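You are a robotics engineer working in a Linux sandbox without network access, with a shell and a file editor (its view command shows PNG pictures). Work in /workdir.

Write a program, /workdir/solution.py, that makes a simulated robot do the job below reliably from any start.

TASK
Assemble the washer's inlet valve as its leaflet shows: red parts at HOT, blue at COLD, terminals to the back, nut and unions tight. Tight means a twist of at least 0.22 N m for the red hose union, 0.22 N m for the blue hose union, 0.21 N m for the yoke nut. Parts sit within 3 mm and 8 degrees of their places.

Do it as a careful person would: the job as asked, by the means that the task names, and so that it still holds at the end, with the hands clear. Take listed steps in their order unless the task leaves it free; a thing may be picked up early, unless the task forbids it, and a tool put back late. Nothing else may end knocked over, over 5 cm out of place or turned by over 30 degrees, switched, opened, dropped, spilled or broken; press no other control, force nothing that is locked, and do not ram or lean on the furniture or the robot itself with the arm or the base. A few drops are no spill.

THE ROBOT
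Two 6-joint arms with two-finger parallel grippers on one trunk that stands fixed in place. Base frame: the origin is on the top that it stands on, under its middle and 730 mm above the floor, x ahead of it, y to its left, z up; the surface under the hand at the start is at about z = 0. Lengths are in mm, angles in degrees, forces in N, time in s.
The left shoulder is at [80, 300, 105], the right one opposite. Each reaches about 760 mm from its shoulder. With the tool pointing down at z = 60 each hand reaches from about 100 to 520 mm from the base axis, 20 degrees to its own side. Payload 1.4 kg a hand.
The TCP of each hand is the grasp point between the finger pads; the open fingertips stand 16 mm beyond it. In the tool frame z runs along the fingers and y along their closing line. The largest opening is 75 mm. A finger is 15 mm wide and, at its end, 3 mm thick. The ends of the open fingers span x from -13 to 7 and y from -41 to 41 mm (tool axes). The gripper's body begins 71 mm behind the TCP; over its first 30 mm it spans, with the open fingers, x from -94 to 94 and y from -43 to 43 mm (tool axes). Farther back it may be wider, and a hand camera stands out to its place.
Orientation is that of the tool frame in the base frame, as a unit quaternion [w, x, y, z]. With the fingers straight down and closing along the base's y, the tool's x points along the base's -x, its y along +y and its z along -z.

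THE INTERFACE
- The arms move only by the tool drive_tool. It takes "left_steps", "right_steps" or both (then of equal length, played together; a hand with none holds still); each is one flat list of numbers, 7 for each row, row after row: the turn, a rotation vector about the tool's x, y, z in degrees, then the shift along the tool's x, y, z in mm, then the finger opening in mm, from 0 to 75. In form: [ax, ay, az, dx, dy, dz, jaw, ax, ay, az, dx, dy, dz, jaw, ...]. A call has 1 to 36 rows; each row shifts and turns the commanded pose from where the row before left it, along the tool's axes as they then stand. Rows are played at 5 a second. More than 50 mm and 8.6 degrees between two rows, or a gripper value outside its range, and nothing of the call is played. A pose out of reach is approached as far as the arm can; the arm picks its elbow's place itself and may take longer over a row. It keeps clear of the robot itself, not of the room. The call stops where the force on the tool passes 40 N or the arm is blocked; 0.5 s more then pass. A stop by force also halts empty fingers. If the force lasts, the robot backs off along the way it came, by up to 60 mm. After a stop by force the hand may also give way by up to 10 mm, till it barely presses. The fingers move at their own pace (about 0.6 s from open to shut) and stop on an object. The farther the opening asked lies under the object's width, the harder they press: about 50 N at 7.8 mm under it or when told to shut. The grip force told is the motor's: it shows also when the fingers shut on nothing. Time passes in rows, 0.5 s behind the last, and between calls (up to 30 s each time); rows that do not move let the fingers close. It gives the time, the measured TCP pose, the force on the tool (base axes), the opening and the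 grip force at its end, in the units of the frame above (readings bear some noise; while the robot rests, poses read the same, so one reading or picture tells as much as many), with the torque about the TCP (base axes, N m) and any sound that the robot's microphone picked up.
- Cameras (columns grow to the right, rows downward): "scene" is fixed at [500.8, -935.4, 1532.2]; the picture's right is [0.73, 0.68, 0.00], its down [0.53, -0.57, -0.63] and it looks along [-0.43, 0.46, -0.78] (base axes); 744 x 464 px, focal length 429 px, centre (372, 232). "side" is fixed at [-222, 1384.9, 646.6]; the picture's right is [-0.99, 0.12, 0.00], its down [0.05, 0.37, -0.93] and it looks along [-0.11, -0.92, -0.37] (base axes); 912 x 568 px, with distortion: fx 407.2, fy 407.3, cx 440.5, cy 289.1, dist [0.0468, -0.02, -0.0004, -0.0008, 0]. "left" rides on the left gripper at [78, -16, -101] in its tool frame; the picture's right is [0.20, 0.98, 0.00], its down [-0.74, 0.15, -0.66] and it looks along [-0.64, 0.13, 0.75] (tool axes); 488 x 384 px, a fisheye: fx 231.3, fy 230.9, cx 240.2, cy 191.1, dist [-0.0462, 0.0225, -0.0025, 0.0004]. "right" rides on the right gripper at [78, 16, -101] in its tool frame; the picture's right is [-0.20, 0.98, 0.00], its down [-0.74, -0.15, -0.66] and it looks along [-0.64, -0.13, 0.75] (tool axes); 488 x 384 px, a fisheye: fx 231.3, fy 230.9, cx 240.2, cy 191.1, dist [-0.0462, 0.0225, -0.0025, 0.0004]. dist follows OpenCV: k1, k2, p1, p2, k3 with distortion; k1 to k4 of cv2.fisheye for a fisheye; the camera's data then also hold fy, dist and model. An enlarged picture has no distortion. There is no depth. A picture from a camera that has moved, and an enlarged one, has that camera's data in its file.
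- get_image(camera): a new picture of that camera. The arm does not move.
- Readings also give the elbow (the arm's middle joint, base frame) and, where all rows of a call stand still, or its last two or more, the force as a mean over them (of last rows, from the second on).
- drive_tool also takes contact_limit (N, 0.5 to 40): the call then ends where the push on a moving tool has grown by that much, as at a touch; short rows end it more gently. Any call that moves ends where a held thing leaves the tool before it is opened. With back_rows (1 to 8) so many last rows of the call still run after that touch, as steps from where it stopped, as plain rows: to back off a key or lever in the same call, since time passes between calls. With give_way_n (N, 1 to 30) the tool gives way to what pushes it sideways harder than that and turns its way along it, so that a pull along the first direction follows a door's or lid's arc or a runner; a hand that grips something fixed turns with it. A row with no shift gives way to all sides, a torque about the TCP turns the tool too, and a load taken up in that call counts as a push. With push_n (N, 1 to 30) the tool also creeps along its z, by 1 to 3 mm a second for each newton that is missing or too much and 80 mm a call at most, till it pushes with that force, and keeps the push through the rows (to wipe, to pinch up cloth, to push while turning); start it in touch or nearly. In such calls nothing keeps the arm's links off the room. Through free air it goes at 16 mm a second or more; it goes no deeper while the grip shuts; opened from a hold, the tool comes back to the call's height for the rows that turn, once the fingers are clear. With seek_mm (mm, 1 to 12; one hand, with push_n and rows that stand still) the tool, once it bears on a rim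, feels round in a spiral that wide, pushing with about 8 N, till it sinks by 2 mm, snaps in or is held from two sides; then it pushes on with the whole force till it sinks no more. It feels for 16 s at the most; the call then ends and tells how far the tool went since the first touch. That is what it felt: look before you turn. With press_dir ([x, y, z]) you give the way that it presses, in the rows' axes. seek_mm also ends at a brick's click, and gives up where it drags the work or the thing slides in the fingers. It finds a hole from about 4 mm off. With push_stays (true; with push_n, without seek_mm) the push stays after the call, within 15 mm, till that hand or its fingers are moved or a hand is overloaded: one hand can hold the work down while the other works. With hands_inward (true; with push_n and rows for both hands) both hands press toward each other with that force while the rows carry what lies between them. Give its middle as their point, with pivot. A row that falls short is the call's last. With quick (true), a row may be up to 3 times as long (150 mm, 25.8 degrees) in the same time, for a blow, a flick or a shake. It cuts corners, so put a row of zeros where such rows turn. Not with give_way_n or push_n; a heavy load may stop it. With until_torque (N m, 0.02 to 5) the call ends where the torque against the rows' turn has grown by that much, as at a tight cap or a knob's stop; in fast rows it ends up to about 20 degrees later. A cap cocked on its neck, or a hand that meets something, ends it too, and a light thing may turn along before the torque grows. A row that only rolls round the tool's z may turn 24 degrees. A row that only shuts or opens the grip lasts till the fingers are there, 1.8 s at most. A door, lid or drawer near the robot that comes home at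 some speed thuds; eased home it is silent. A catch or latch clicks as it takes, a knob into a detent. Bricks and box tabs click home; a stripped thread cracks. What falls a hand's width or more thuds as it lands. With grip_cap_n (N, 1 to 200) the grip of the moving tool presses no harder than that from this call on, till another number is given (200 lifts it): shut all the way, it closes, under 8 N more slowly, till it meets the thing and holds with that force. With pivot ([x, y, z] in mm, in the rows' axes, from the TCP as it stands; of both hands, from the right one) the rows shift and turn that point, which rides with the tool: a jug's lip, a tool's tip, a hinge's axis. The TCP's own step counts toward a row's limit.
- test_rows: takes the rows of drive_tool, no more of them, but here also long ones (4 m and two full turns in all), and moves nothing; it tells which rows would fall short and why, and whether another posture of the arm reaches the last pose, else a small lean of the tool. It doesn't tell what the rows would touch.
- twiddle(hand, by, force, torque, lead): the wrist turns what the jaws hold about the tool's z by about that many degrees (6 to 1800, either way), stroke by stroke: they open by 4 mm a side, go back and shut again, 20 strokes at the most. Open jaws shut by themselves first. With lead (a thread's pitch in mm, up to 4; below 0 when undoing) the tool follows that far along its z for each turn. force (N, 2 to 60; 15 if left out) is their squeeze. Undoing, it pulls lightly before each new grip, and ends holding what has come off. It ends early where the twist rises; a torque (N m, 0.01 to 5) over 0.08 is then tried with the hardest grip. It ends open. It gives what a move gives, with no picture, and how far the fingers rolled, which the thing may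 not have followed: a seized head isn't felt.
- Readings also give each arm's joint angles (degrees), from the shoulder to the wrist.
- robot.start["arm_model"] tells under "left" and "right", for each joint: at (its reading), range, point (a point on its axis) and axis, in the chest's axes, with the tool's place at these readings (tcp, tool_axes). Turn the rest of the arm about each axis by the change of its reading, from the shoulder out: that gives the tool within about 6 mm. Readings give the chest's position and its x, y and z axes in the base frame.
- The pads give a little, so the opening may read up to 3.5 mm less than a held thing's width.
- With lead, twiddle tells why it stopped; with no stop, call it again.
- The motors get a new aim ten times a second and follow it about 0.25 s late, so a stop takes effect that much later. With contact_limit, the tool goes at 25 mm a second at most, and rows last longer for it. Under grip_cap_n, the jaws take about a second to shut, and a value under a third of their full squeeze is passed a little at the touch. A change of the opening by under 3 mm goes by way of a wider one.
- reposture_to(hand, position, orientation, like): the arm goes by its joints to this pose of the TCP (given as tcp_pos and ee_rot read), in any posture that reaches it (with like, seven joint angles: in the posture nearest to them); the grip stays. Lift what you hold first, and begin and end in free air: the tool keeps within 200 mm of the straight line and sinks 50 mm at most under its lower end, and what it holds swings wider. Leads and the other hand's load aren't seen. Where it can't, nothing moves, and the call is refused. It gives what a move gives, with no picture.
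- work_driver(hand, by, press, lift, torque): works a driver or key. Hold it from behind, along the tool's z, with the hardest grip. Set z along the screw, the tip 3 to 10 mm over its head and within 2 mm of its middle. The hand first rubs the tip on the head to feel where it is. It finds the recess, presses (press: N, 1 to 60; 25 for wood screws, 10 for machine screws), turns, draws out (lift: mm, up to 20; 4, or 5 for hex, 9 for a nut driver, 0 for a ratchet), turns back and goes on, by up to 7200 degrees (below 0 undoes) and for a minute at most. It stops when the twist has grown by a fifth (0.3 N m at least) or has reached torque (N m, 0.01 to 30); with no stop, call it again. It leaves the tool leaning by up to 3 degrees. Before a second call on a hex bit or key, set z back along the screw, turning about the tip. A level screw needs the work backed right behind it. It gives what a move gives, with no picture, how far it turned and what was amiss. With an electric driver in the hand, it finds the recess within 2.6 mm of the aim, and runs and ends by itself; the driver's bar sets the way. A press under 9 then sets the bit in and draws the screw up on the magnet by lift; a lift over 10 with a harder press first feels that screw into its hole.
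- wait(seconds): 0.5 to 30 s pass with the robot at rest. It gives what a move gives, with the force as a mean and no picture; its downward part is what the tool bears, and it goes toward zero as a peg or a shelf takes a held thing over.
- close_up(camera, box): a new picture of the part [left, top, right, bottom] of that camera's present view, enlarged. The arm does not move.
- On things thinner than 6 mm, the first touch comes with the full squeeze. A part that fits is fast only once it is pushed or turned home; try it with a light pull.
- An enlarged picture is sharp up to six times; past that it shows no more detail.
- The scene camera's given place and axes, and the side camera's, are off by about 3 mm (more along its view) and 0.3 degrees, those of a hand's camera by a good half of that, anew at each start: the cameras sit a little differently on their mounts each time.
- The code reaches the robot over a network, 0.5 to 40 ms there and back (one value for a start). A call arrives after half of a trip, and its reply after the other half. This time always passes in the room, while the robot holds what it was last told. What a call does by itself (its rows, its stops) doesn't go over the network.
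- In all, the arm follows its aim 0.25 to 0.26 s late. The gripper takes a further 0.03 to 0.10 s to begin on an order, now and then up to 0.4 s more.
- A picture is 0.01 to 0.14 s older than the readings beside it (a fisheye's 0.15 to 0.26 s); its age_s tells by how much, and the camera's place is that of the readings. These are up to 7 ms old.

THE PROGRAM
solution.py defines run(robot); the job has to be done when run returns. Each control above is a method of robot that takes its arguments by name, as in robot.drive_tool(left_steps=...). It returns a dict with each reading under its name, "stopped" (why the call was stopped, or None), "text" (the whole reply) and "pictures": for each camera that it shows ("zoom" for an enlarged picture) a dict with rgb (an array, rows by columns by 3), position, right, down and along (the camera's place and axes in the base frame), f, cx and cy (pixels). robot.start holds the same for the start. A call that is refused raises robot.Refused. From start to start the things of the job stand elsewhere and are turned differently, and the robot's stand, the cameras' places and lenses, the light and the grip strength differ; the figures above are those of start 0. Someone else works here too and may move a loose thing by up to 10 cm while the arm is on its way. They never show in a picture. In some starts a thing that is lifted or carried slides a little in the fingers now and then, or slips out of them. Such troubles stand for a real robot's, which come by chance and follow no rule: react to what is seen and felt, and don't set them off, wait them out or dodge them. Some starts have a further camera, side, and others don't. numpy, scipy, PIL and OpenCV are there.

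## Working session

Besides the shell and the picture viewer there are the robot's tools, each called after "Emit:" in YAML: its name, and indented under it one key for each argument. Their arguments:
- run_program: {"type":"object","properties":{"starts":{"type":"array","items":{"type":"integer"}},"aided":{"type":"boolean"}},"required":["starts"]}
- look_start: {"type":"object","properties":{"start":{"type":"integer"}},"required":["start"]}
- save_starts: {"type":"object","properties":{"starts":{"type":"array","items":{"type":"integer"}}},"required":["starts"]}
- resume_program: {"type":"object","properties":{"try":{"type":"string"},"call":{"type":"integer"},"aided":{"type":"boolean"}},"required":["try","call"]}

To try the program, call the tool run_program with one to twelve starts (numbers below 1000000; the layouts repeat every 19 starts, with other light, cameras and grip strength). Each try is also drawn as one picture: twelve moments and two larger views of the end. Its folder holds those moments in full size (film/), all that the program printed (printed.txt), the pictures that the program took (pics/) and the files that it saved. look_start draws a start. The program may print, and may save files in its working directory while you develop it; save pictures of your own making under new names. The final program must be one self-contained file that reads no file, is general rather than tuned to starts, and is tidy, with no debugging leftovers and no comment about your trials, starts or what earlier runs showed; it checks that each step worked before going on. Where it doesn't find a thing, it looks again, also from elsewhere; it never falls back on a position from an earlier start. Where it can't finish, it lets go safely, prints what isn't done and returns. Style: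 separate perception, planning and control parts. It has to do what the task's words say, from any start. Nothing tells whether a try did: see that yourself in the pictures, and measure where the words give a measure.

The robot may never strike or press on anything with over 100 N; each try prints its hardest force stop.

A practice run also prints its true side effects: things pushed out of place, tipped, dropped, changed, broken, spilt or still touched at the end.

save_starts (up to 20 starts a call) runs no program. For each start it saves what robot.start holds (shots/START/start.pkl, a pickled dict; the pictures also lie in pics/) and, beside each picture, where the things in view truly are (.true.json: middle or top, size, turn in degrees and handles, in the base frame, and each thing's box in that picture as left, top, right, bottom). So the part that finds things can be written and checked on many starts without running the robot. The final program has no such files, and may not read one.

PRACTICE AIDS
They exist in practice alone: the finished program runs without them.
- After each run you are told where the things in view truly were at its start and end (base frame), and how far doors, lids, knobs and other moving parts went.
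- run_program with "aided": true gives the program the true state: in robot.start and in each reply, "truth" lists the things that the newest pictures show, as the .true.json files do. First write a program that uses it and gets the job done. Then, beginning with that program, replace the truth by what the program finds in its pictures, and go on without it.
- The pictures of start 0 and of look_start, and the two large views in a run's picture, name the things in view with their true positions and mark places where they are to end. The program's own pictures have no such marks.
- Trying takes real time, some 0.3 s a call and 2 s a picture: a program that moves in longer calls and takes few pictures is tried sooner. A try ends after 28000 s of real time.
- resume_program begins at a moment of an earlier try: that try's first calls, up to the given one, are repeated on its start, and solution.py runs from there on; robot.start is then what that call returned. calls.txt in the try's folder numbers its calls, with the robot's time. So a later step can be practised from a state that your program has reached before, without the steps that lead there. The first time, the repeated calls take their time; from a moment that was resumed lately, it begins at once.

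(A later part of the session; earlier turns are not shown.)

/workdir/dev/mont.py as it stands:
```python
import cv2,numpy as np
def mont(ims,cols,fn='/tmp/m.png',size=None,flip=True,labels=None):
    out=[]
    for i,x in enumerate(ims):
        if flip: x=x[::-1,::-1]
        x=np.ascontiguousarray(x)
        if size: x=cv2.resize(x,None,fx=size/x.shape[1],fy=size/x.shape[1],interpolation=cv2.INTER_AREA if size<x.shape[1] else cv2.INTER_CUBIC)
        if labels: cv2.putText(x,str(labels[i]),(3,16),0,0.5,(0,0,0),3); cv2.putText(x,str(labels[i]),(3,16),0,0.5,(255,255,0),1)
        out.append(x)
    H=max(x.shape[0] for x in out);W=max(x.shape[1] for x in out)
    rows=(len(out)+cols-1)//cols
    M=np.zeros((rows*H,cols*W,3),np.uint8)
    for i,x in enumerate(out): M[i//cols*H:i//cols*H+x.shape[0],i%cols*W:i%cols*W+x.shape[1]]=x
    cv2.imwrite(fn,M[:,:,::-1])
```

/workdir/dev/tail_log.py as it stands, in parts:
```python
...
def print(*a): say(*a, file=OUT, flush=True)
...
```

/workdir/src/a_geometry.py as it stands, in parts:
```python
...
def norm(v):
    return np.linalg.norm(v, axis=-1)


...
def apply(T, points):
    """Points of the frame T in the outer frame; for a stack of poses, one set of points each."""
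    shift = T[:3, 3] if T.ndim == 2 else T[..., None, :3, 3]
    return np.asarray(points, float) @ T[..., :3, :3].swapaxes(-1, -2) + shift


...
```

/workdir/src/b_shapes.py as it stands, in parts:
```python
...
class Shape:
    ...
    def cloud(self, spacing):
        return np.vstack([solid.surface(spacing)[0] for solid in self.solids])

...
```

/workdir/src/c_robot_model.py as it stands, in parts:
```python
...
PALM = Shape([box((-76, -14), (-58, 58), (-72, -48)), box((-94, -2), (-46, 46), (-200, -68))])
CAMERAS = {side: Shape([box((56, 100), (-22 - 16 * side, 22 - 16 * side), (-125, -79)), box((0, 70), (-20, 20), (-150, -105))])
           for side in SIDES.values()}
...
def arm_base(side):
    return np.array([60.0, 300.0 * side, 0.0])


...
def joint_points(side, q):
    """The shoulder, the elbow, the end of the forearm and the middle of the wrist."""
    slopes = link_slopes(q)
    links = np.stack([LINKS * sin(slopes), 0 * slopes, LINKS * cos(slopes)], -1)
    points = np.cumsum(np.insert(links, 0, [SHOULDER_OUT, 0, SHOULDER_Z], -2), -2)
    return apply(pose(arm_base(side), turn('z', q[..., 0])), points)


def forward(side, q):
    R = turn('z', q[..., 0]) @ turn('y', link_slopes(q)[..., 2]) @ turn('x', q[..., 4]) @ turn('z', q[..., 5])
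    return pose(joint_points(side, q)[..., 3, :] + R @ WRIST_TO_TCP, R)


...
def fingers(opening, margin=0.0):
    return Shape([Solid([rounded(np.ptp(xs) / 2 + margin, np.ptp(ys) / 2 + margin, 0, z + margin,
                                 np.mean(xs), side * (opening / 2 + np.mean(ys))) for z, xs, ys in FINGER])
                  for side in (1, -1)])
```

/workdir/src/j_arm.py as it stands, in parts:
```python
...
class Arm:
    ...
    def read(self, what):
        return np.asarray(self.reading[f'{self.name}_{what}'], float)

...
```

```bash
cd /workdir && export OMP_NUM_THREADS=1 OPENBLAS_NUM_THREADS=1; cat > dev/w14.py <<'E'
from lib import *
from scipy.optimize import minimize
D=sum([pickle.load(open(f'/workdir/runs/028_start{s}/tests.pkl','rb')) for s in (4,12)],[])
q=np.array([d[0] for d in D]);hit=np.array(["would meet" in d[1] for d in D]);ok=np.array(['short: row 2' not in d[1] for d in D])
q,hit=q[ok],hit[ok];T=forward(1,q)
parts={'fing':fingers(40),'palm':PALM,'cam':CAMERAS[1]}
F={}
for n,s in parts.items():
    W=apply(T,np.vstack([s.vertices,s.cloud(10)]))-arm_base(1)
    for H in (4,20,40,70):
        F[f'{n}_box{H}']=norm(np.maximum(np.abs(W)-[36,100,H],0)).min(1)
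    for H in (70,110,150): F[f'{n}_col{H}']=np.hypot(norm(W[...,:2]),np.maximum(W[...,2]-H,0)).min(1)
    J=joint_points(1,q)-arm_base(1)
    for nm,i,L in (('upper',0,264),('fore',1,252)):
        a,b=J[:,i,None],J[:,i+1,None];t=np.clip(np.sum((W-a)*(b-a),-1)/L**2,0,1);F[f'{n}_{nm}']=norm(W-a-t[...,None]*(b-a)).min(1)
    F[n+'_mast']=norm(W[...,:2]+[60,300]).min(1)
for k in (2,3):
    a,b=J[:,0],J[:,1];t=np.clip(np.sum((J[:,k]-a)*(b-a),-1)/264**2,0,1);F[f'J{k}_upper']=norm(J[:,k]-a-t[...,None]*(b-a))
for i in range(6): F[f'q{i}']=q[:,i];F[f'-q{i}']=-q[:,i]
left=np.ones(len(q),bool)
for it in range(10):
    best=None
    for k,f in F.items():
        o=np.argsort(f[left]);h=hit[left][o];gain=np.cumsum(np.where(h,1,-5));i=gain.argmax()
        if best is None or gain[i]>best[0]: best=(gain[i],k,f[left][o][i],h[:i+1].sum(),(~h[:i+1]).sum())
    left&=F[best[1]]>best[2];print(best[1],round(best[2],1),'hits',best[3],'free',best[4],'hits left',hit[left].sum(),'of',left.sum())
print({k:round(f[~hit].min()) for k,f in F.items()})
for i in np.flatnonzero(left&hit)[:14]: print(q[i].round(),T[i,:3,3].round(),D[np.flatnonzero(ok)[i]][1][75:120],{k:round(F[k][i]) for k in ('fing_box4','fing_col110','palm_col110','cam_col110','cam_box4','palm_upper','cam_upper')})
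E
python3 dev/w14.py
```

```text
fing_upper 57.7 hits 604 free 28 hits left 764 of 2905
fing_box70 0.1 hits 205 free 11 hits left 559 of 2689
q0 -91.9 hits 62 free 5 hits left 497 of 2622
palm_box70 0.0 hits 65 free 7 hits left 432 of 2549
cam_box20 5.1 hits 11 free 0 hits left 421 of 2538
fing_mast 60.5 hits 9 free 0 hits left 412 of 2529
palm_col70 45.5 hits 9 free 0 hits left 403 of 2520
cam_col110 36.7 hits 8 free 0 hits left 395 of 2512
cam_upper 14.1 hits 8 free 0 hits left 387 of 2504
palm_mast 13.0 hits 5 free 0 hits left 382 of 2499
{'fing_box4': 7, 'fing_box20': 0, 'fing_box40': 0, 'fing_box70': 0, 'fing_col70': 44, 'fing_col110': 44, 'fing_col150': 44, 'fing_upper': 45, 'fing_fore': 165, 'fing_mast': 64, 'palm_box4': 14, 'palm_box20': 8, 'palm_box40': 0, 'palm_box70': 0, 'palm_col70': 46, 'palm_col110': 44, 'palm_col150': 36, 'palm_upper': 25, 'palm_fore': 13, 'palm_mast': 19, 'cam_box4': 16, 'cam_box20': 6, 'cam_box40': 0, 'cam_box70': 0, 'cam_col70': 39, 'cam_col110': 37, 'cam_col150': 27, 'cam_upper': 14, 'cam_fore': 64, 'cam_mast': 21, 'J2_upper': 101, 'J3_upper': 81, 'q0': -100, '-q0': -106, 'q1': -67, '-q1': -32, 'q2': 113, '-q2': -170, 'q3': 20, '-q3': -84, 'q4': -51, '-q4': -51, 'q5': -114, '-q5': -114}
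[-26.  -9. 146.  76.  36. -36.] [ 58. 169.  86.] dy; short by 12.0 mm and 1.0 degrees; no clea {'fing_box4': 63, 'fing_col110': 77, 'palm_col110': 59, 'cam_col110': 106, 'cam_box4': 153, 'palm_upper': 44, 'cam_upper': 84}
[ 74. -12. 136.  65.  21.  10.] [143. 401.  52.] dy; short by 16.0 mm and 1.0 degrees; no clea {'fing_box4': 39, 'fing_col110': 118, 'palm_col110': 135, 'cam_col110': 42, 'cam_box4': 125, 'palm_upper': 116, 'cam_upper': 21}
[-82. -40. 140.  58.   8. -51.] [ 28. 128.  98.] dy; short by 166.0 mm and 20.0 degrees; anoth {'fing_box4': 91, 'fing_col110': 119, 'palm_col110': 113, 'cam_col110': 127, 'cam_box4': 160, 'palm_upper': 96, 'cam_upper': 117}
[ 19.  20. 130.  78. -11.  -9.] [124. 347.  44.] dy; short by 4.0 mm and 1.0 degrees; no clear {'fing_box4': 32, 'fing_col110': 58, 'palm_col110': 120, 'cam_col110': 88, 'cam_box4': 139, 'palm_upper': 108, 'cam_upper': 22}
[ 12. -34. 149.  68. -38. -64.] [131. 389.  47.] dy; short by 5.0 mm and 0.0 degrees; no clear {'fing_box4': 36, 'fing_col110': 71, 'palm_col110': 67, 'cam_col110': 55, 'cam_box4': 56, 'palm_upper': 55, 'cam_upper': 39}
[ 48. -11. 130.  80.  16.  17.] [150. 349.  87.] dy; short by 3.0 mm and 0.0 degrees; no clear {'fing_box4': 72, 'fing_col110': 91, 'palm_col110': 127, 'cam_col110': 78, 'cam_box4': 166, 'palm_upper': 108, 'cam_upper': 22}
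[ -85.  -27.  149.   49.  -13. -100.] [ 69. 113.  22.] dy; short by 129.0 mm and 6.0 degrees; anothe {'fing_box4': 59, 'fing_col110': 131, 'palm_col110': 111, 'cam_col110': 155, 'cam_box4': 122, 'palm_upper': 93, 'cam_upper': 136}
[ -87.  -38.  142.   61.  -18. -103.] [ 80. 119.  76.] dy; short by 124.0 mm and 9.0 degrees; anothe {'fing_box4': 80, 'fing_col110': 122, 'palm_col110': 102, 'cam_col110': 151, 'cam_box4': 152, 'palm_upper': 85, 'cam_upper': 135}
[-65. -52. 145.  76.  45.  77.] [ 20. 177.  96.] dy; short by 11.0 mm and 0.0 degrees; no clea {'fing_box4': 78, 'fing_col110': 72, 'palm_col110': 68, 'cam_col110': 41, 'cam_box4': 72, 'palm_upper': 61, 'cam_upper': 21}
[ 36.  -8. 139.  60.  -0.  25.] [148. 389.  22.] dy; short by 11.0 mm and 0.0 degrees; no clea {'fing_box4': 39, 'fing_col110': 106, 'palm_col110': 122, 'cam_col110': 44, 'cam_box4': 105, 'palm_upper': 103, 'cam_upper': 31}
[-84. -17. 134.  66.   9. -49.] [ 14. 150.  69.] dy; short by 215.0 mm and 4.0 degrees; anothe {'fing_box4': 56, 'fing_col110': 114, 'palm_col110': 112, 'cam_col110': 142, 'cam_box4': 157, 'palm_upper': 92, 'cam_upper': 122}
[ 27. -55. 153.  61. -31. -76.] [152. 404.  53.] dy; short by 14.0 mm and 1.0 degrees; no clea {'fing_box4': 47, 'fing_col110': 79, 'palm_col110': 57, 'cam_col110': 80, 'cam_box4': 99, 'palm_upper': 42, 'cam_upper': 63}
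[-89. -15. 143.  51.   5. -94.] [  5. 114.  19.] dy; short by 202.0 mm and 0.0 degrees; anothe {'fing_box4': 61, 'fing_col110': 139, 'palm_col110': 123, 'cam_col110': 173, 'cam_box4': 137, 'palm_upper': 106, 'cam_upper': 155}
[-31. -52. 145.  69.  -7. -90.] [165. 209.  83.] dy; short by 8.0 mm and 1.0 degrees; no clear {'fing_box4': 77, 'fing_col110': 81, 'palm_col110': 63, 'cam_col110': 113, 'cam_box4': 149, 'palm_upper': 46, 'cam_upper': 102}
```

```bash
cd /workdir && export OMP_NUM_THREADS=1 OPENBLAS_NUM_THREADS=1; sed -i '/^left=np.ones/,$d' dev/w14.py; cat >> dev/w14.py <<'E'
for k in ('upper','box70','box40','mast','col110'): F[k]=np.min([F[n+'_'+k] for n in parts],0)
F['fp_upper']=np.minimum(F['fing_upper'],F['palm_upper'])
for th in [dict(fp_upper=70,cam_upper=40,box70=5,mast=60,q0=-85),dict(fp_upper=80,cam_upper=40,box70=10,mast=60,q0=-80),dict(fp_upper=70,cam_upper=45,box40=20,mast=70,q0=-80),dict(upper=60,box70=10,mast=70,q0=-80),dict(upper=70,box70=10,mast=70,q0=-80),dict(upper=70,box70=10,mast=70),dict(upper=75,box40=25,mast=75,q0=-78)]:
    good=np.all([F[k]>v for k,v in th.items()],0);print(th,'pass',good.sum(),'hits',hit[good].sum(),'free lost',(~good&~hit).sum())
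    if hit[good].sum()<25:
        for i in np.flatnonzero(good&hit)[:6]: print('  ',q[i].round(),T[i,:3,3].round(),D[np.flatnonzero(ok)[i]][1][79:110],{k:round(F[k][i]) for k in ('fing_box4','box70','col110','fing_upper','palm_upper','cam_upper','mast')})
E
python3 dev/w14.py
```

```text
{'fp_upper': 70, 'cam_upper': 40, 'box70': 5, 'mast': 60, 'q0': -85} pass 1521 hits 43 free lost 691
{'fp_upper': 80, 'cam_upper': 40, 'box70': 10, 'mast': 60, 'q0': -80} pass 1195 hits 18 free lost 992
   [ 50.  18. 130.  73.   4. -12.] [138. 361.  26.] short by 5.0 mm and 1.0 degrees {'fing_box4': 20, 'box70': 14, 'col110': 77, 'fing_upper': 97, 'palm_upper': 118, 'cam_upper': 46, 'mast': 357}
   [-78.  27. 121.  76.  11. -27.] [ 37. 161.  24.] short by 176.0 mm and 32.0 degr {'fing_box4': 20, 'box70': 12, 'col110': 113, 'fing_upper': 123, 'palm_upper': 134, 'cam_upper': 105, 'mast': 63}
   [ -3. -30. 141.  45.  -2.  -2.] [253. 294.  62.] short by 4.0 mm and 1.0 degrees {'fing_box4': 160, 'box70': 41, 'col110': 58, 'fing_upper': 149, 'palm_upper': 144, 'cam_upper': 42, 'mast': 279}
   [-76. -22. 144.  65.  40. 110.] [ 23. 137.  42.] short by 119.0 mm and 3.0 degre {'fing_box4': 47, 'box70': 11, 'col110': 100, 'fing_upper': 104, 'palm_upper': 81, 'cam_upper': 121, 'mast': 88}
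   [-80.  -9. 127.  81.   7. -66.] [ 23. 160.  88.] short by 175.0 mm and 14.0 degr {'fing_box4': 75, 'box70': 17, 'col110': 107, 'fing_upper': 101, 'palm_upper': 87, 'cam_upper': 144, 'mast': 77}
   [-61.  12. 122.  80.  17. -18.] [ 69. 157.  68.] short by 6.0 mm and 1.0 degrees {'fing_box4': 52, 'box70': 16, 'col110': 116, 'fing_upper': 108, 'palm_upper': 121, 'cam_upper': 84, 'mast': 111}
{'fp_upper': 70, 'cam_upper': 45, 'box40': 20, 'mast': 70, 'q0': -80} pass 1403 hits 10 free lost 776
   [-76. -22. 144.  65.  40. 110.] [ 23. 137.  42.] short by 119.0 mm and 3.0 degre {'fing_box4': 47, 'box70': 11, 'col110': 100, 'fing_upper': 104, 'palm_upper': 81, 'cam_upper': 121, 'mast': 88}
   [ 89.  -9. 143.  65.  30. -70.] [180. 415.  55.] short by 4.0 mm and 0.0 degrees {'fing_box4': 57, 'box70': 0, 'col110': 89, 'fing_upper': 95, 'palm_upper': 76, 'cam_upper': 128, 'mast': 395}
   [-66. -37. 145.  59.  19. -25.] [ 43. 159.  67.] short by 11.0 mm and 1.0 degree {'fing_box4': 48, 'box70': 10, 'col110': 71, 'fing_upper': 75, 'palm_upper': 75, 'cam_upper': 61, 'mast': 111}
   [-80.  -9. 127.  81.   7. -66.] [ 23. 160.  88.] short by 175.0 mm and 14.0 degr {'fing_box4': 75, 'box70': 17, 'col110': 107, 'fing_upper': 101, 'palm_upper': 87, 'cam_upper': 144, 'mast': 77}
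   [-61.  12. 122.  80.  17. -18.] [ 69. 157.  68.] short by 6.0 mm and 1.0 degrees {'fing_box4': 52, 'box70': 16, 'col110': 116, 'fing_upper': 108, 'palm_upper': 121, 'cam_upper': 84, 'mast': 111}
   [-54.  18. 123.  82.  27.  -2.] [ 69. 159.  70.] short by 10.0 mm and 2.0 degree {'fing_box4': 51, 'box70': 16, 'col110': 116, 'fing_upper': 108, 'palm_upper': 122, 'cam_upper': 58, 'mast': 122}
{'upper': 60, 'box70': 10, 'mast': 70, 'q0': -80} pass 1397 hits 24 free lost 796
   [ 53.  -3. 131.  82.   5. -47.] [153. 345.  75.] short by 4.0 mm and 0.0 degrees {'fing_box4': 69, 'box70': 29, 'col110': 75, 'fing_upper': 65, 'palm_upper': 67, 'cam_upper': 107, 'mast': 347}
   [-44. -11. 142.  65.  -0.  57.] [159. 256.  24.] short by 7.0 mm and 0.0 degrees {'fing_box4': 38, 'box70': 10, 'col110': 77, 'fing_upper': 65, 'palm_upper': 61, 'cam_upper': 78, 'mast': 191}
   [-76. -22. 144.  65.  40. 110.] [ 23. 137.  42.] short by 119.0 mm and 3.0 degre {'fing_box4': 47, 'box70': 11, 'col110': 100, 'fing_upper': 104, 'palm_upper': 81, 'cam_upper': 121, 'mast': 88}
   [-44. -16. 132.  79.   3.  49.] [150. 247.  80.] short by 4.0 mm and 0.0 degrees {'fing_box4': 72, 'box70': 28, 'col110': 78, 'fing_upper': 62, 'palm_upper': 72, 'cam_upper': 72, 'mast': 185}
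   [-80.  -9. 127.  81.   7. -66.] [ 23. 160.  88.] short by 175.0 mm and 14.0 degr {'fing_box4': 75, 'box70': 17, 'col110': 107, 'fing_upper': 101, 'palm_upper': 87, 'cam_upper': 144, 'mast': 77}
   [-51.   3. 147.  61. -29.  64.] [205. 306.  26.] short by 12.0 mm and 1.0 degree {'fing_box4': 41, 'box70': 13, 'col110': 69, 'fing_upper': 93, 'palm_upper': 70, 'cam_upper': 112, 'mast': 169}
{'upper': 70, 'box70': 10, 'mast': 70, 'q0': -80} pass 1034 hits 13 free lost 1148
   [-76. -22. 144.  65.  40. 110.] [ 23. 137.  42.] short by 119.0 mm and 3.0 degre {'fing_box4': 47, 'box70': 11, 'col110': 100, 'fing_upper': 104, 'palm_upper': 81, 'cam_upper': 121, 'mast': 88}
   [-80.  -9. 127.  81.   7. -66.] [ 23. 160.  88.] short by 175.0 mm and 14.0 degr {'fing_box4': 75, 'box70': 17, 'col110': 107, 'fing_upper': 101, 'palm_upper': 87, 'cam_upper': 144, 'mast': 77}
   [-51.   3. 147.  61. -29.  64.] [205. 306.  26.] short by 12.0 mm and 1.0 degree {'fing_box4': 41, 'box70': 13, 'col110': 69, 'fing_upper': 93, 'palm_upper': 70, 'cam_upper': 112, 'mast': 169}
   [-61.  12. 122.  80.  17. -18.] [ 69. 157.  68.] short by 6.0 mm and 1.0 degrees {'fing_box4': 52, 'box70': 16, 'col110': 116, 'fing_upper': 108, 'palm_upper': 121, 'cam_upper': 84, 'mast': 111}
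   [-57. -14. 135.  71.  13. -51.] [ 70. 157.  68.] short by 14.0 mm and 1.0 degree {'fing_box4': 53, 'box70': 18, 'col110': 98, 'fing_upper': 87, 'palm_upper': 78, 'cam_upper': 122, 'mast': 120}
   [-41. -18. 145.  59.  34.  73.] [124. 166.  25.] short by 4.0 mm and 0.0 degrees {'fing_box4': 27, 'box70': 11, 'col110': 90, 'fing_upper': 92, 'palm_upper': 84, 'cam_upper': 78, 'mast': 161}
{'upper': 70, 'box70': 10, 'mast': 70} pass 1068 hits 32 free lost 1133
{'upper': 75, 'box40': 25, 'mast': 75, 'q0': -78} pass 846 hits 2 free lost 1325
   [-76. -22. 144.  65.  40. 110.] [ 23. 137.  42.] short by 119.0 mm and 3.0 degre {'fing_box4': 47, 'box70': 11, 'col110': 100, 'fing_upper': 104, 'palm_upper': 81, 'cam_upper': 121, 'mast': 88}
   [-72. -20. 138.  66.  25. -72.] [  3. 127.  84.] short by 91.0 mm and 2.0 degree {'fing_box4': 84, 'box70': 24, 'col110': 111, 'fing_upper': 108, 'palm_upper': 92, 'cam_upper': 144, 'mast': 83}
```

```bash
cd /workdir && for s in 0 2 5 10; do echo "--- $s"; grep -h "fit .* valve" runs/027_start$s/out.txt | grep -v get_bear | awk '{print $2,$5}' | sort | awk '{a[$1]=a[$1]" "$2} END{for(k in a) print k,a[k]}' | cut -c1-330; done; awk '/== plunger guide at HOT/{c++} c==1' runs/027_start2/out.txt | grep -v "recognise\|anchor" | cut -c1-170 | head -75
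```

```text
--- 0
insert  0.46 0.46 0.48
install  0.35 0.46 0.46 0.46
check_base  0.36 0.46 0.5
screw  0.45 0.46 0.5
--- 2
install  0.45 0.49
check_base  0.44 0.44 0.45 0.46 0.49
screw  0.41 0.48 0.48 0.49 0.49 0.5 0.5
--- 5
insert  0.47 0.49
install  0.46 0.48 0.5
check_base  0.47 0.47 0.48 0.49 0.49
screw  0.48 0.51
--- 10
insert  0.49 0.49 0.5
install  0.44
check_base  0.41 0.42
screw  0.46 0.47 0.47 0.48 0.48 0.48 0.5
== plunger guide at HOT call 207 t 278.1 real 464 cpu 113 pics 111
   plan left final at [218. 225.  13.] tilt 0 lean 15 stroke 0.0 [-26. -24. 140.  51. -10. -40.] [-32.  37.  64.  63.  -5. -19.]
   plan left final at [217. 226.  14.] tilt 0 lean 15 stroke 0.0 [-27. -24. 141.  51. -10. -41.] [-32.  37.  64.  63.  -5. -19.]
    fit pick plunger guide [112] 0.77 [-0.42 -0.26 -0.17  0.25 -0.08 -1.67]
     line pick [ 0.74  1.16 -0.23  0.09  0.21  0.67] F [ 0.8 -1.1  1.3] M [0.01 0.02 0.02] w 50.6 ff 0.0
     line pick [ 0.7  -0.46 -0.06  0.35  0.01 -0.  ] F [1.3 0.4 0.6] M [-0.01  0.04  0.  ] w 50.6 ff 0.0
     line pick [-0.02  0.39 -0.15  0.    0.09 -0.27] F [ 1.3 -1.3  0.7] M [0.02 0.   0.03] w 50.6 ff 0.2
     shut F [-1.4  1.3  0.9] M [-0.04  0.04 -0.02] w 21.8 ff 26.1
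    fit check_load plunger guide [113] 0.79 [-0.22  0.21 -0.17  0.01  0.08 -0.07]
    fit check_base plunger [115, 114] 0.77 [-0.09 -0.06  0.03 -0.22  0.28  0.05]
    fit insert plunger guide [117, 116] 0.69 [-0.06  0.02  0.16 -0.02 -0.07 -0.22]
     line insert [-0.75  0.45 -0.42  0.12  0.13 -0.2 ] F [-4.1  2.9 -1.9] M [ 0.03 -0.04  0.  ] w 21.8 ff 26.4
     line insert [ 0.36 -0.21  0.37  0.12  0.13 -0.  ] F [-0.6 -0.4  0.5] M [0.05 0.   0.08] w 21.8 ff 26.7
     line insert [-0.94  0.7  -2.8   0.03  0.25 -0.13] F [ 4.4 -2.7  1.4] M [ 0.04 -0.02  0.03] w 21.8 ff 26.1
     line insert [ 0.07 -0.19  0.65 -0.11 -0.1  -0.03] F [-1.6  0.8 -1.3] M [-0.01 -0.01  0.03] w 21.8 ff 25.8
      [229] stopped: touch
     line insert [-1.34  0.92 10.52 -0.4  -0.75  0.09] F [-0.2  0.9  3.4] M [0.01 0.05 0.03] w 21.8 ff 25.5
     press  [ 0.19  0.02 -0.64] F [-2.6  2.   5.2] M [-0.01 -0.02  0.02] w 21.8 ff 25.8
    fit insert plunger guide [119, 118] 0.76 [-0.13  0.03  0.02  0.07  0.06 -0.37]
     line insert [ 0.23  0.75 -3.71  0.24  0.15  0.09] F [-3.9  1.9 -1.9] M [ 0.03 -0.03  0.03] w 21.8 ff 26.0
     line insert [ 0.51 -0.96 -0.15  0.25  0.04 -0.11] F [-3.7  2.7 -1.7] M [ 0.03 -0.04 -0.01] w 21.8 ff 25.9
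     line insert [-0.01  0.91 -0.5   0.02  0.28  0.09] F [ 5.5 -3.2  2.8] M [0.06 0.01 0.02] w 21.8 ff 26.2
     line insert [-0.94 -0.49  0.25  0.13 -0.08 -0.11] F [-1.1  2.  -0.3] M [-0.07 -0.05  0.01] w 21.8 ff 26.7
      [237] stopped: touch
     line insert [-1.15  1.01 11.84 -0.28 -0.61  0.07] F [-4.9  3.6 -2.1] M [0.01 0.05 0.04] w 21.8 ff 26.5
     press  [ 0.3  -0.37 -1.14] F [-4.9  3.5  5.7] M [0.02 0.   0.  ] w 21.8 ff 26.2
      [239] drive_tool the left tool went since the first touch: [0.5, 0.5, -0.2]
     press {'seek_mm': 2.5} [ 0.06  1.6  -0.86] F [ 0.3 -0.6 12.6] M [ 0.09 -0.03  0.03] w 21.8 ff 26.0
    fit insert plunger guide [121, 120] 0.77 [ 0.05  0.02  0.04  0.07 -0.16 -0.63]
     line insert [ 0.82  0.48 -4.44 -0.03  0.32  0.39] F [-5.8  3.4  0.2] M [-0.02 -0.04 -0.08] w 21.8 ff 26.5
     line insert [-2.02  0.3  -1.7   0.24  0.74  0.03] F [-5.1  3.2 -1.3] M [-0.07 -0.01 -0.02] w 21.8 ff 26.1
     line insert [-1.61  0.7  -0.12  0.31  0.4   0.13] F [ 1.8 -0.5  4.3] M [-0.05 -0.01 -0.05] w 21.8 ff 26.2
     line insert [-1.48  0.59  0.98  0.33  0.4  -0.11] F [-3.7  3.   2.3] M [-0.05 -0.04  0.03] w 21.8 ff 25.7
      [246] stopped: touch
     line insert [-0.98  1.61 12.6   0.04  0.09  0.2 ] F [-2.5  1.3  0. ] M [-0.01  0.01  0.03] w 21.8 ff 25.9
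     press  [-0.39 -0.19 -1.02] F [ 1.6 -1.8 11.3] M [0.02 0.07 0.03] w 21.8 ff 25.9
      [248] drive_tool the left tool went since the first touch: [0.5, 0.5, -0.3]
     press {'seek_mm': 2.5} [ 0.57  1.02 -0.89] F [ 2.7 -0.7 14.6] M [0.05 0.04 0.04] w 21.8 ff 25.3
    fit insert plunger guide [123, 122] 0.74 [-0.03  0.01  0.04  0.02  0.02 -0.7 ]
     line insert [-1.31  0.54 -4.98  0.34  0.59  0.52] F [-4.5  3.1  2.6] M [-0.08 -0.01 -0.06] w 21.8 ff 25.8
     line insert [-0.98  0.74 -1.98  0.34  0.6  -0.  ] F [ 3.1 -1.8  4.9] M [ 0.02  0.09 -0.04] w 21.8 ff 25.6
     line insert [ 0.53  0.56  0.15  0.37 -0.21  0.12] F [-2.8  1.5 -1.1] M [-0.01  0.08 -0.06] w 21.8 ff 26.5
     line insert [ 2.33  0.89  0.81  0.09 -0.53  0.09] F [-4.2  2.3 -0.1] M [-0.03  0.01  0.  ] w 21.8 ff 25.6
      [255] stopped: touch
     line insert [ 1.49  0.02 12.31 -0.54 -1.52 -0.2 ] F [-5.9  3.3 -0.2] M [0.   0.03 0.02] w 21.8 ff 26.4
     press  [ 0.09  0.21 -1.01] F [-0.7  1.   7.1] M [-0.05  0.05 -0.03] w 21.8 ff 26.5
      [257] drive_tool the left tool went since the first touch: [0.5, -0.2, -0.3]
     press {'seek_mm': 2.5} [-0.16 -1.08 -0.84] F [ 2.2  0.3 12.7] M [0.03 0.21 0.04] w 21.8 ff 25.5
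    fit insert plunger guide [125, 124] 0.73 [-1.23  0.18  0.13  0.37  2.59 -0.33]
     line insert [ 1.85  0.45 -4.75  0.07 -0.31  0.33] F [ 3.  -1.8  7.5] M [ 0.02  0.07 -0.04] w 21.8 ff 26.1
     line insert [-0.5   0.67 -2.06  0.56  0.47  0.31] F [-3.6  2.5 -1.7] M [-0.01 -0.05  0.  ] w 21.8 ff 25.8
     line insert [-0.48  0.76 -0.28  0.43  0.37 -0.02] F [-2.9  2.7 -1.9] M [ 0.02 -0.03  0.01] w 21.8 ff 25.7
     line insert [-0.76  0.85  0.86  0.05 -0.18 -0.06] F [ 3.7 -3.   5.2] M [0.04 0.01 0.  ] w 21.8 ff 26.1
      [264] stopped: touch
     line insert [-0.83  0.97 11.92 -0.11 -0.74 -0.03] F [-0.7  1.2  5.2] M [-0.02  0.03 -0.02] w 21.8 ff 26.0
     press  [-0.    0.01 -0.51] F [-3.8  3.6  4. ] M [-0.06  0.02  0.  ] w 21.8 ff 26.2
      [266] drive_tool the left tool went since the first touch: [0.6, 0.4, -0.4]
     press {'seek_mm': 2.5} [ 1.2   2.93 -1.53] F [-1.7  0.1 13.3] M [-0.07  0.08  0.05] w 21.8 ff 26.1
    fit insert plunger guide [127, 126] 0.76 [-0.12  0.01  0.16 -0.03 -0.08  0.46]
     line insert [-0.21 -0.37 -4.05 -0.06  0.17  0.36] F [-2.9  2.7  0.8] M [-0.09 -0.05 -0.03] w 21.8 ff 26.3
     line insert [ 0.22  0.12 -1.41  0.2   0.49  0.03] F [-4.2  2.1 -0.5] M [-0.09 -0.02 -0.02] w 21.8 ff 26.1
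      [271] stopped: touch
     line insert [-0.18 -0.87 12.72 -0.5  -0.7   0.14] F [-5.4  2.8 -0.2] M [0.   0.   0.02] w 21.8 ff 26.0
     press  [ 0.18  0.61 -1.01] F [-3.4  2.6  5.8] M [-0.03  0.01  0.03] w 21.8 ff 26.1
      [273] drive_tool the left tool went since the first touch: [-1.0, 0.7, -6.0]
     press {'seek_mm': 2.5} [-1.18  0.61 -4.78] F [ 1.3 -0.9  1.6] M [ 0.01  0.02 -0.01] w 21.8 ff 26.1
    fit insert plunger guide [129, 128] 0.61 [ 0.16 -0.02 -0.01 -0.03 -0.13 -0.74]
     line insert [-0.27 -0.25 -0.87 -0.14  0.08  0.28] F [-4.5  2.8 -1.5] M [-0.05 -0.02 -0.05] w 21.8 ff 25.9
     line insert [-0.34  0.04  0.74 -0.14  0.2  -0.  ] F [0.6 0.7 1. ] M [-0.03  0.03 -0.03] w 21.8 ff 26.5
     line insert [-0.36  0.55  2.82  0.42  0.16  0.2 ] F [-3.3  3.3  2.8] M [-0.06 -0.04  0.01] w 21.8 ff 26.4
     press  [-0.6  -0.2  -1.02] F [ 1.5 -0.7 12.1] M [-0.06 -0.02 -0.04] w 21.8 ff 25.6
plunger guide at HOT: it does not go in
    fit find_again plunger guide [131, 130] 0.73 [-0.42  1.1   0.31  0.12 -0.37 -0.67]
```

```bash
cd /workdir && cat > dev/w15.py <<'E'
import re,sys,glob,numpy as np
num=lambda s:np.array([float(x) for x in re.findall(r'-?\d+\.?\d*(?:e[-+]?\d+)?',s)])
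rows={}
for f in sys.argv[1:]:
    step=None;touch=False;out=[]
    L=open(f+'/out.txt').read().split('\n')
    for i,l in enumerate(L):
        if l.startswith('=='): step=l[3:l.index(' call')];rows.setdefault(step.split(' at')[0],[]).append([f[-7:]+step[-4:]])
        if l.startswith('     line insert') and not L[i+1].startswith('     line insert') and not ('stopped' in L[i+1] and L[i+2].startswith('     line insert')):
            e=num(l[l.index('['):l.index(']')]);j=i+1;p=''
            while L[j].startswith(('     press','      [')):
                if L[j].startswith('     press'): p+=('S' if 'seek' in L[j] else 'p')+'%.0f'%num(L[j][L[j].index('['):L[j].index(']')])[2]
                j+=1
            rows[step.split(' at')[0]][-1].append(f'{np.hypot(*e[:2]):.1f}/{e[2]:.0f}{p}')
for k,v in rows.items():
    print(k)
    for r in v:
        if len(r)>1: print('   ',' '.join(r))
E
python3 dev/w15.py runs/027_start{0,2,5,10}
```

```text
diaphragm
    _start0 HOT 0.7/3p-1
    _start0COLD 1.1/4p-1
    _start2 HOT 0.2/3p-0
    _start2COLD 0.6/3p-1
    _start5 HOT 0.7/3p-0
    _start5COLD 0.5/3p-0
    start10 HOT 0.7/3p-1
    start10COLD 0.8/3p-1
plunger
    _start0 HOT 0.4/2p-0
    _start0COLD 0.6/2p-0
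    _start2 HOT 0.6/2p-1
    _start2COLD 0.8/4p-0
    _start5 HOT 0.6/2p0
    _start5COLD 0.9/3p-2
    start10 HOT 1.0/3p-1
    start10COLD 0.4/2p-0
plunger guide
    _start0 HOT 1.1/10p-1 1.8/11p-1S-1 2.6/12p-1S-0 1.6/10p1S-0 1.0/12p-0S-7
    _start0COLD 0.4/9p-0 1.0/4p-0
    _start2 HOT 1.6/11p-1 1.5/12p-1S-1 1.9/13p-1S-1 1.5/12p-1S-1 1.3/12p-1S-2 0.9/13p-1S-5 0.7/3p-1
    _start2COLD 0.5/3p-1
    _start5 HOT 0.8/10p-8
    _start5COLD 0.6/3p-1
    start10 HOT 1.2/2p-0
    start10COLD 0.8/2p-0
coil
    _start0 HOT 1.0/3p-0
    _start0COLD 0.8/3p-0
    _start2 HOT 0.5/3p-1
    _start2COLD 2.1/3p-1
    _start5 HOT 1.0/3p-0
    _start5COLD 0.1/3p-0
    start10 HOT 1.1/2p-0
    start10COLD 1.4/3p-1
yoke
    _start0yoke 0.5/3p-0
    _start2yoke 1.1/3p-1
    _start5yoke 0.4/3p-0
    start10yoke 0.2/6p-0 0.2/5p-0
yoke nut
    _start0 nut 0.9/2p-1
    _start2 nut 0.4/2p-1
    _start5 nut 1.0/2p-1
    start10 nut 0.2/2p-1
strainer
    _start0 HOT 0.5/2
    _start0COLD 0.2/2
    _start2 HOT 0.9/2
    _start2COLD 1.3/2
    _start5 HOT 0.8/2
    _start5COLD 0.6/1
    start10 HOT 0.8/2 0.6/2
    start10COLD 0.0/1
washer
    _start0 HOT 0.1/0
    _start0COLD 0.4/1 0.6/0
    _start2 HOT 0.8/6 0.5/0
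    _start2COLD 0.2/0
    _start5 HOT 0.1/1
    _start5COLD 0.8/2 0.3/-0
    start10 HOT 0.5/0
    start10COLD 0.3/1
hose union
    _start0 HOT 0.4/2p-1
    _start0COLD 0.6/9p0 0.6/4p0
    _start2 HOT 1.9/10p-1 1.8/11p-1S-1 1.5/11p-0S-7
    _start2COLD 1.5/8p0 1.5/12p-1S-1 2.5/12p-1S-1 2.3/12p-1S-1 3.1/12p-1S-1 2.2/12p-0S-1 1.7/9p1S-0
    _start2COLD 0.9/10p-1 1.1/11p-1S-1 0.6/12p-1S-1 0.1/12p-0S-1 0.4/10p1S0 1.1/12p-1S-1 0.7/12p-0S-1
    _start2COLD 0.5/8p1 1.4/9p1S-1 0.7/12p-0S-1 3.3/12p-1S-1 2.8/12p-1S-1 1.9/12p-1S-1 1.6/9p1S-0
    _start2COLD 1.0/9p-0 0.3/7p0S-5
    _start5 HOT 0.1/5p0 1.8/8p-0S-1 1.5/7p-0S-1 1.9/8p-0S-1 1.8/7p-0S-1 2.4/8p-0S-1 2.2/8p-0S-1
    _start5 HOT 0.8/2p-0
    _start5COLD 0.8/3p-0
    start10 HOT 0.3/3p-0
    start10COLD 1.2/2p-0
```

```bash
cd /workdir && export OMP_NUM_THREADS=1; grep -h "^==\|seated at\|TRUE" runs/027_start2/out.txt | tail -24 | cut -c1-260; awk '/== hose union at COLD/{c++} c==1' runs/027_start2/out.txt | grep -v "recognise\|anchor" | cut -c1-150 | sed -n '8,34p';echo;  awk '/== hose union at HOT/{c++} c==1' runs/027_start5/out.txt | grep -v "recognise\|anchor" | cut -c1-150 | sed -n '7,30p'
```

```text
== yoke nut call 400 t 598.3 real 890 cpu 177 pics 181
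   seated at [   0.56    0.68    0.3     0.47    0.42 -162.29]
    TRUE [('yoke nut', [450.0, 19.0, 98.0], 45.0, 0, [90.0, 107.0])]
== strainer at HOT call 580 t 940.4 real 1377 cpu 199 pics 204
   seated at [  0.43   0.31  -0.14   1.52  -1.18 -59.85]
    TRUE [('strainer', [390.0, 64.0, 64.0], 130.0, 0, [48.0, 79.0])]
== strainer at COLD call 605 t 974.1 real 1410 cpu 207 pics 214
   seated at [ 1.    1.08 -0.05  1.07 -1.94 14.26]
    TRUE [('strainer', [390.0, 64.0, 64.0], 130.0, 0, [48.0, 79.0]), ('strainer', [390.0, -25.0, 64.0], -54.0, 0, [48.0, 79.0])]
== washer at HOT call 635 t 1007.6 real 1448 cpu 218 pics 227
   seated at [ -0.06  -0.61   0.01  -0.24  -0.34 -29.58]
    TRUE [('hose washer', [391.0, 64.0, 72.0], -119.0, 0, [70.0, 74.0])]
== washer at COLD call 671 t 1041.1 real 1482 cpu 224 pics 242
   seated at [-0.2   0.23  0.08  0.74 -0.35 15.21]
    TRUE [('hose washer', [391.0, 64.0, 72.0], -119.0, 0, [70.0, 74.0]), ('hose washer', [390.0, -25.0, 72.0], -75.0, 0, [70.0, 74.0])]
== hose union at HOT call 700 t 1071.7 real 1511 cpu 231 pics 255
   seated at [-0.05 -0.13  0.2  -0.17  0.37 72.61]
    TRUE [('red hose union', [390.0, 64.0, 82.0], -16.0, 0, [60.0, 105.0])]
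== hose union at COLD call 818 t 1292.4 real 1825 cpu 248 pics 276
== hose union at COLD call 901 t 1495.8 real 2168 cpu 276 pics 298
== hose union at COLD call 983 t 1692.9 real 2522 cpu 293 pics 319
== hose union at COLD call 1072 t 1896.8 real 2863 cpu 312 pics 340
   seated at [-0.1   0.05  0.28 -0.14  0.27 49.31]
    TRUE [('blue hose union', [391.0, -26.0, 82.0], 7.0, 0, [60.0, 105.0])]
    fit check_load blue hose union [279] 0.7 [-0.04  0.3   0.25  0.24  0.12  0.15]
    fit check_base valve [281] 0.46 [ 0.13 -0.84  0.9  -0.19 -0.15  0.05]
    fit check_base hose washer [281, 280] 0.76 [-0.17 -0.06  0.08 -0.95  0.12  0.31]
    fit insert blue hose union [283, 282] 0.62 [-0.32 -0.18 -0.   -0.33  0.53 -0.07]
     line insert [-0.75  0.02 -0.5  -0.29  0.13 -0.  ] F [ 3.2 -4.9  1.2] M [ 0.02  0.06 -0.02] w 34.8 ff 25.8
     line insert [-0.17  0.33  1.    0.11 -0.16  0.06] F [ 0.1  0.  -0.4] M [0.02 0.04 0.01] w 34.8 ff 25.8
     line insert [ 1.12  0.96  8.17 -0.23 -0.47  0.17] F [ 0.6 -2.2 13.1] M [ 0.06  0.23 -0.01] w 34.8 ff 26.2
     press  [0.1 0.  0.1] F [-1.9  0.9 10.1] M [0.06 0.19 0.03] w 34.8 ff 26.8
    fit insert blue hose union [285, 284] 0.57 [ 0.03  0.    0.04 -0.07  0.21 -0.45]
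     line insert [ 1.24 -0.5  -4.6  -0.2  -0.23 -0.08] F [-3.6  3.6 -2.1] M [ 0.01 -0.05  0.01] w 34.8 ff 25.6
     line insert [ 0.04  0.03 -0.83  0.21  0.19 -0.03] F [-3.   2.4 -1.6] M [ 0.01 -0.06  0.04] w 34.8 ff 25.7
      [843] stopped: touch
     line insert [-0.69  1.35 11.62 -0.27 -0.47  0.  ] F [-4.4  4.2 -1.1] M [ 0.05  0.01 -0.02] w 34.8 ff 25.9
     press  [-0.59 -0.09 -0.83] F [-3.2  4.2  3.2] M [-0.05  0.06  0.01] w 34.8 ff 25.9
      [845] drive_tool the left tool went since the first touch: [0.5, -0.1, -0.3]
     press {'seek_mm': 2.5} [-0.08 -0.36 -0.76] F [ 2.1 -2.1 11.9] M [-0.04  0.14  0.02] w 34.8 ff 25.7
    fit insert blue hose union [287, 286] 0.57 [-0.37 -0.27  0.16 -0.83  1.31 -0.12]
     line insert [ 0.13  0.82 -4.77  0.25  0.32  0.82] F [-1.9  3.6  0.8] M [-0.08 -0.01 -0.03] w 34.8 ff 25.8
     line insert [-1.68  0.9  -2.14  0.72  0.51 -0.13] F [-1.1  2.6  0.1] M [-0.02  0.   -0.03] w 34.8 ff 26.7
     line insert [-1.19  1.11 -0.27  0.38  0.34  0.04] F [ 3.2 -3.3  4.8] M [-0.03  0.01 -0.04] w 34.8 ff 25.8
     line insert [-1.1   1.42  0.78  0.09 -0.07  0.04] F [-4.1  5.3 -0.5] M [-0.04  0.    0.01] w 34.8 ff 25.3
      [852] stopped: touch
     line insert [-1.71  1.82 11.62  0.03 -0.2  -0.14] F [-3.6  4.1 -1.1] M [-0.02  0.02  0.  ] w 34.8 ff 26.1
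     press  [ 0.    0.01 -0.79] F [-4.8  4.6  4.6] M [-0.06  0.03  0.  ] w 34.8 ff 26.0
      [854] drive_tool the left tool went since the first touch: [0.3, 0.3, -0.6]
     press {'seek_mm': 2.5} [ 0.92  2.26 -0.97] F [ 0.9 -2.6 12.2] M [-0.08  0.01  0.06] w 34.8 ff 25.8
    fit insert blue hose union [289, 288] 0.58 [-0.14  0.03 -0.1  -0.09  0.67 -0.14]

     line pick [ 0.35 -1.04  1.62 -0.15 -0.14 -0.09] F [-0.9  0.4  0.1] M [-0.04 -0.03  0.02] w 64.0 ff 0.1
     line pick [-0.02  1.71 -2.29  0.4   0.02 -0.03] F [-0.4 -3.3  0.8] M [0.04 0.   0.04] w 64.0 ff 0.1
     line pick [-0.04 -0.54  0.41  0.09 -0.02 -0.03] F [ 0.1  1.4 -0.1] M [ 0.   -0.02 -0.02] w 64.0 ff 0.0
     shut F [-0.9  2.8  1.4] M [-0.02 -0.01 -0.02] w 34.6 ff 31.4
    fit check_load red hose union [236] 0.77 [-0.32  1.   -0.1  -0.21  0.   -0.06]
    fit check_base valve [237] 0.48 [-0.47  1.84 -0.65  0.37  0.24  0.07]
    fit check_base valve [238] 0.47 [ 1.93  2.21  0.87  0.01 -0.29  0.18]
    fit check_base hose washer [238, 237] 0.68 [-0.14 -0.33  0.15 -0.43  0.45 -0.04]
    fit insert red hose union [240, 239] 0.65 [-0.02  0.19 -0.19 -0.05  0.4  -0.14]
     line insert [-0.65 -0.43 -0.84 -0.23 -0.12  0.25] F [ 2.6 -1.  -0.2] M [0.01 0.05 0.  ] w 34.5 ff 30.9
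     line insert [ 1.14 -0.62  0.76 -0.09 -0.2   0.02] F [-1.8  2.1 -1. ] M [-0.08 -0.01  0.  ] w 34.5 ff 30.8
     line insert [-0.47  0.22  0.24  0.07  0.07  0.06] F [ 1.3 -1.4  0.8] M [-0.03  0.1  -0.02] w 34.5 ff 31.0
     line insert [-0.18  0.25 -0.64  0.01 -0.06 -0.14] F [-0.6  0.4 -0.4] M [-0.03  0.02  0.03] w 34.5 ff 30.8
     line insert [-0.05 -0.    4.8  -0.17 -0.36  0.07] F [ 0.5 -1.6 12.7] M [-0.04  0.19  0.  ] w 34.5 ff 31.2
     press  [ 0.1 -0.   0.1] F [-1.1  0.  10.5] M [-0.01  0.2   0.  ] w 34.5 ff 30.9
    fit insert red hose union [242, 241] 0.67 [ 0.02 -0.04  0.07  0.03 -0.05 -0.22]
     line insert [ 2.15  0.49 -3.27  0.18 -0.09  0.09] F [-3.3  2.9 -2.5] M [-0.03 -0.03  0.01] w 34.5 ff 30.9
     line insert [ 0.14 -0.02 -1.09  0.2   0.03 -0.21] F [ 0.3  0.3 -0.8] M [0.   0.   0.01] w 34.5 ff 31.4
      [672] stopped: touch
     line insert [-1.16  1.4   7.57  0.47 -0.13  0.04] F [-2.   2.  -0.1] M [-0.01  0.02  0.  ] w 34.5 ff 30.7
     press  [-0.1  -0.09 -0.49] F [-2.1  2.5  5. ] M [-0.13  0.05 -0.02] w 34.5 ff 30.4
      [674] drive_tool the left tool went since the first touch: [0.3, 0.3, -0.4]
     press {'seek_mm': 2.5} [ 0.92  2.19 -0.62] F [-0.8 -1.8  9.9] M [-0.13  0.05  0.01] w 34.5 ff 31.2
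    fit insert red hose union [244, 243] 0.66 [-0.15 -0.1   0.06 -0.16  0.44 -0.06]
```

```bash
cd /workdir && ls runs/027_start2/pics | sed -n '8,14p'; ls runs/027_start2/pics | wc -l; ls runs/027_start2/pics | tail -4; cat runs/027_start2/pics/$(ls runs/027_start2/pics | grep zoom.json | head -1); python3 -c "
import pickle
L=pickle.load(open('runs/027_start2/log.pkl','rb'))['log'];print(len(L),[e['call'] for e in L[:5]],L[-1]['call'],L[0]['data'].keys())"; grep "^end" runs/027_start*/out.txt
```

```text
000_side.png
002_zoom.json
002_zoom.png
004_zoom.json
004_zoom.png
007_zoom.json
007_zoom.png
728
992_zoom.json
992_zoom.png
993_zoom.json
993_zoom.png
{"position": [194.2, 127.6, 289.3], "right": [0.5358, 0.8402, -0.0837], "down": [0.408, -0.1709, 0.8969], "along": [0.7393, -0.5147, -0.4344], "f": 308.1, "cx": 229.0, "cy": 418.8, "age_s": 0.214}360 [2, 4, 6, 8, 10] 1182 dict_keys(['position', 'right', 'down', 'along', 'f', 'cx', 'cy', 'age_s', 'rgb'])
runs/027_start0/out.txt:end call 1007 t 1489.4 real 2009 cpu 229 pics 297
runs/027_start10/out.txt:end call 873 t 1312.0 real 1741 cpu 212 pics 277
runs/027_start15/out.txt:end call 290 t 412.0 real 675 cpu 177 pics 162
runs/027_start2/out.txt:end call 1186 t 2106.9 real 3128 cpu 329 pics 360
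runs/027_start3/out.txt:end call 594 t 734.0 real 1050 cpu 282 pics 347
runs/027_start5/out.txt:end call 886 t 1396.0 real 1921 cpu 223 pics 288
runs/027_start7/out.txt:end call 437 t 672.9 real 965 cpu 183 pics 176
```

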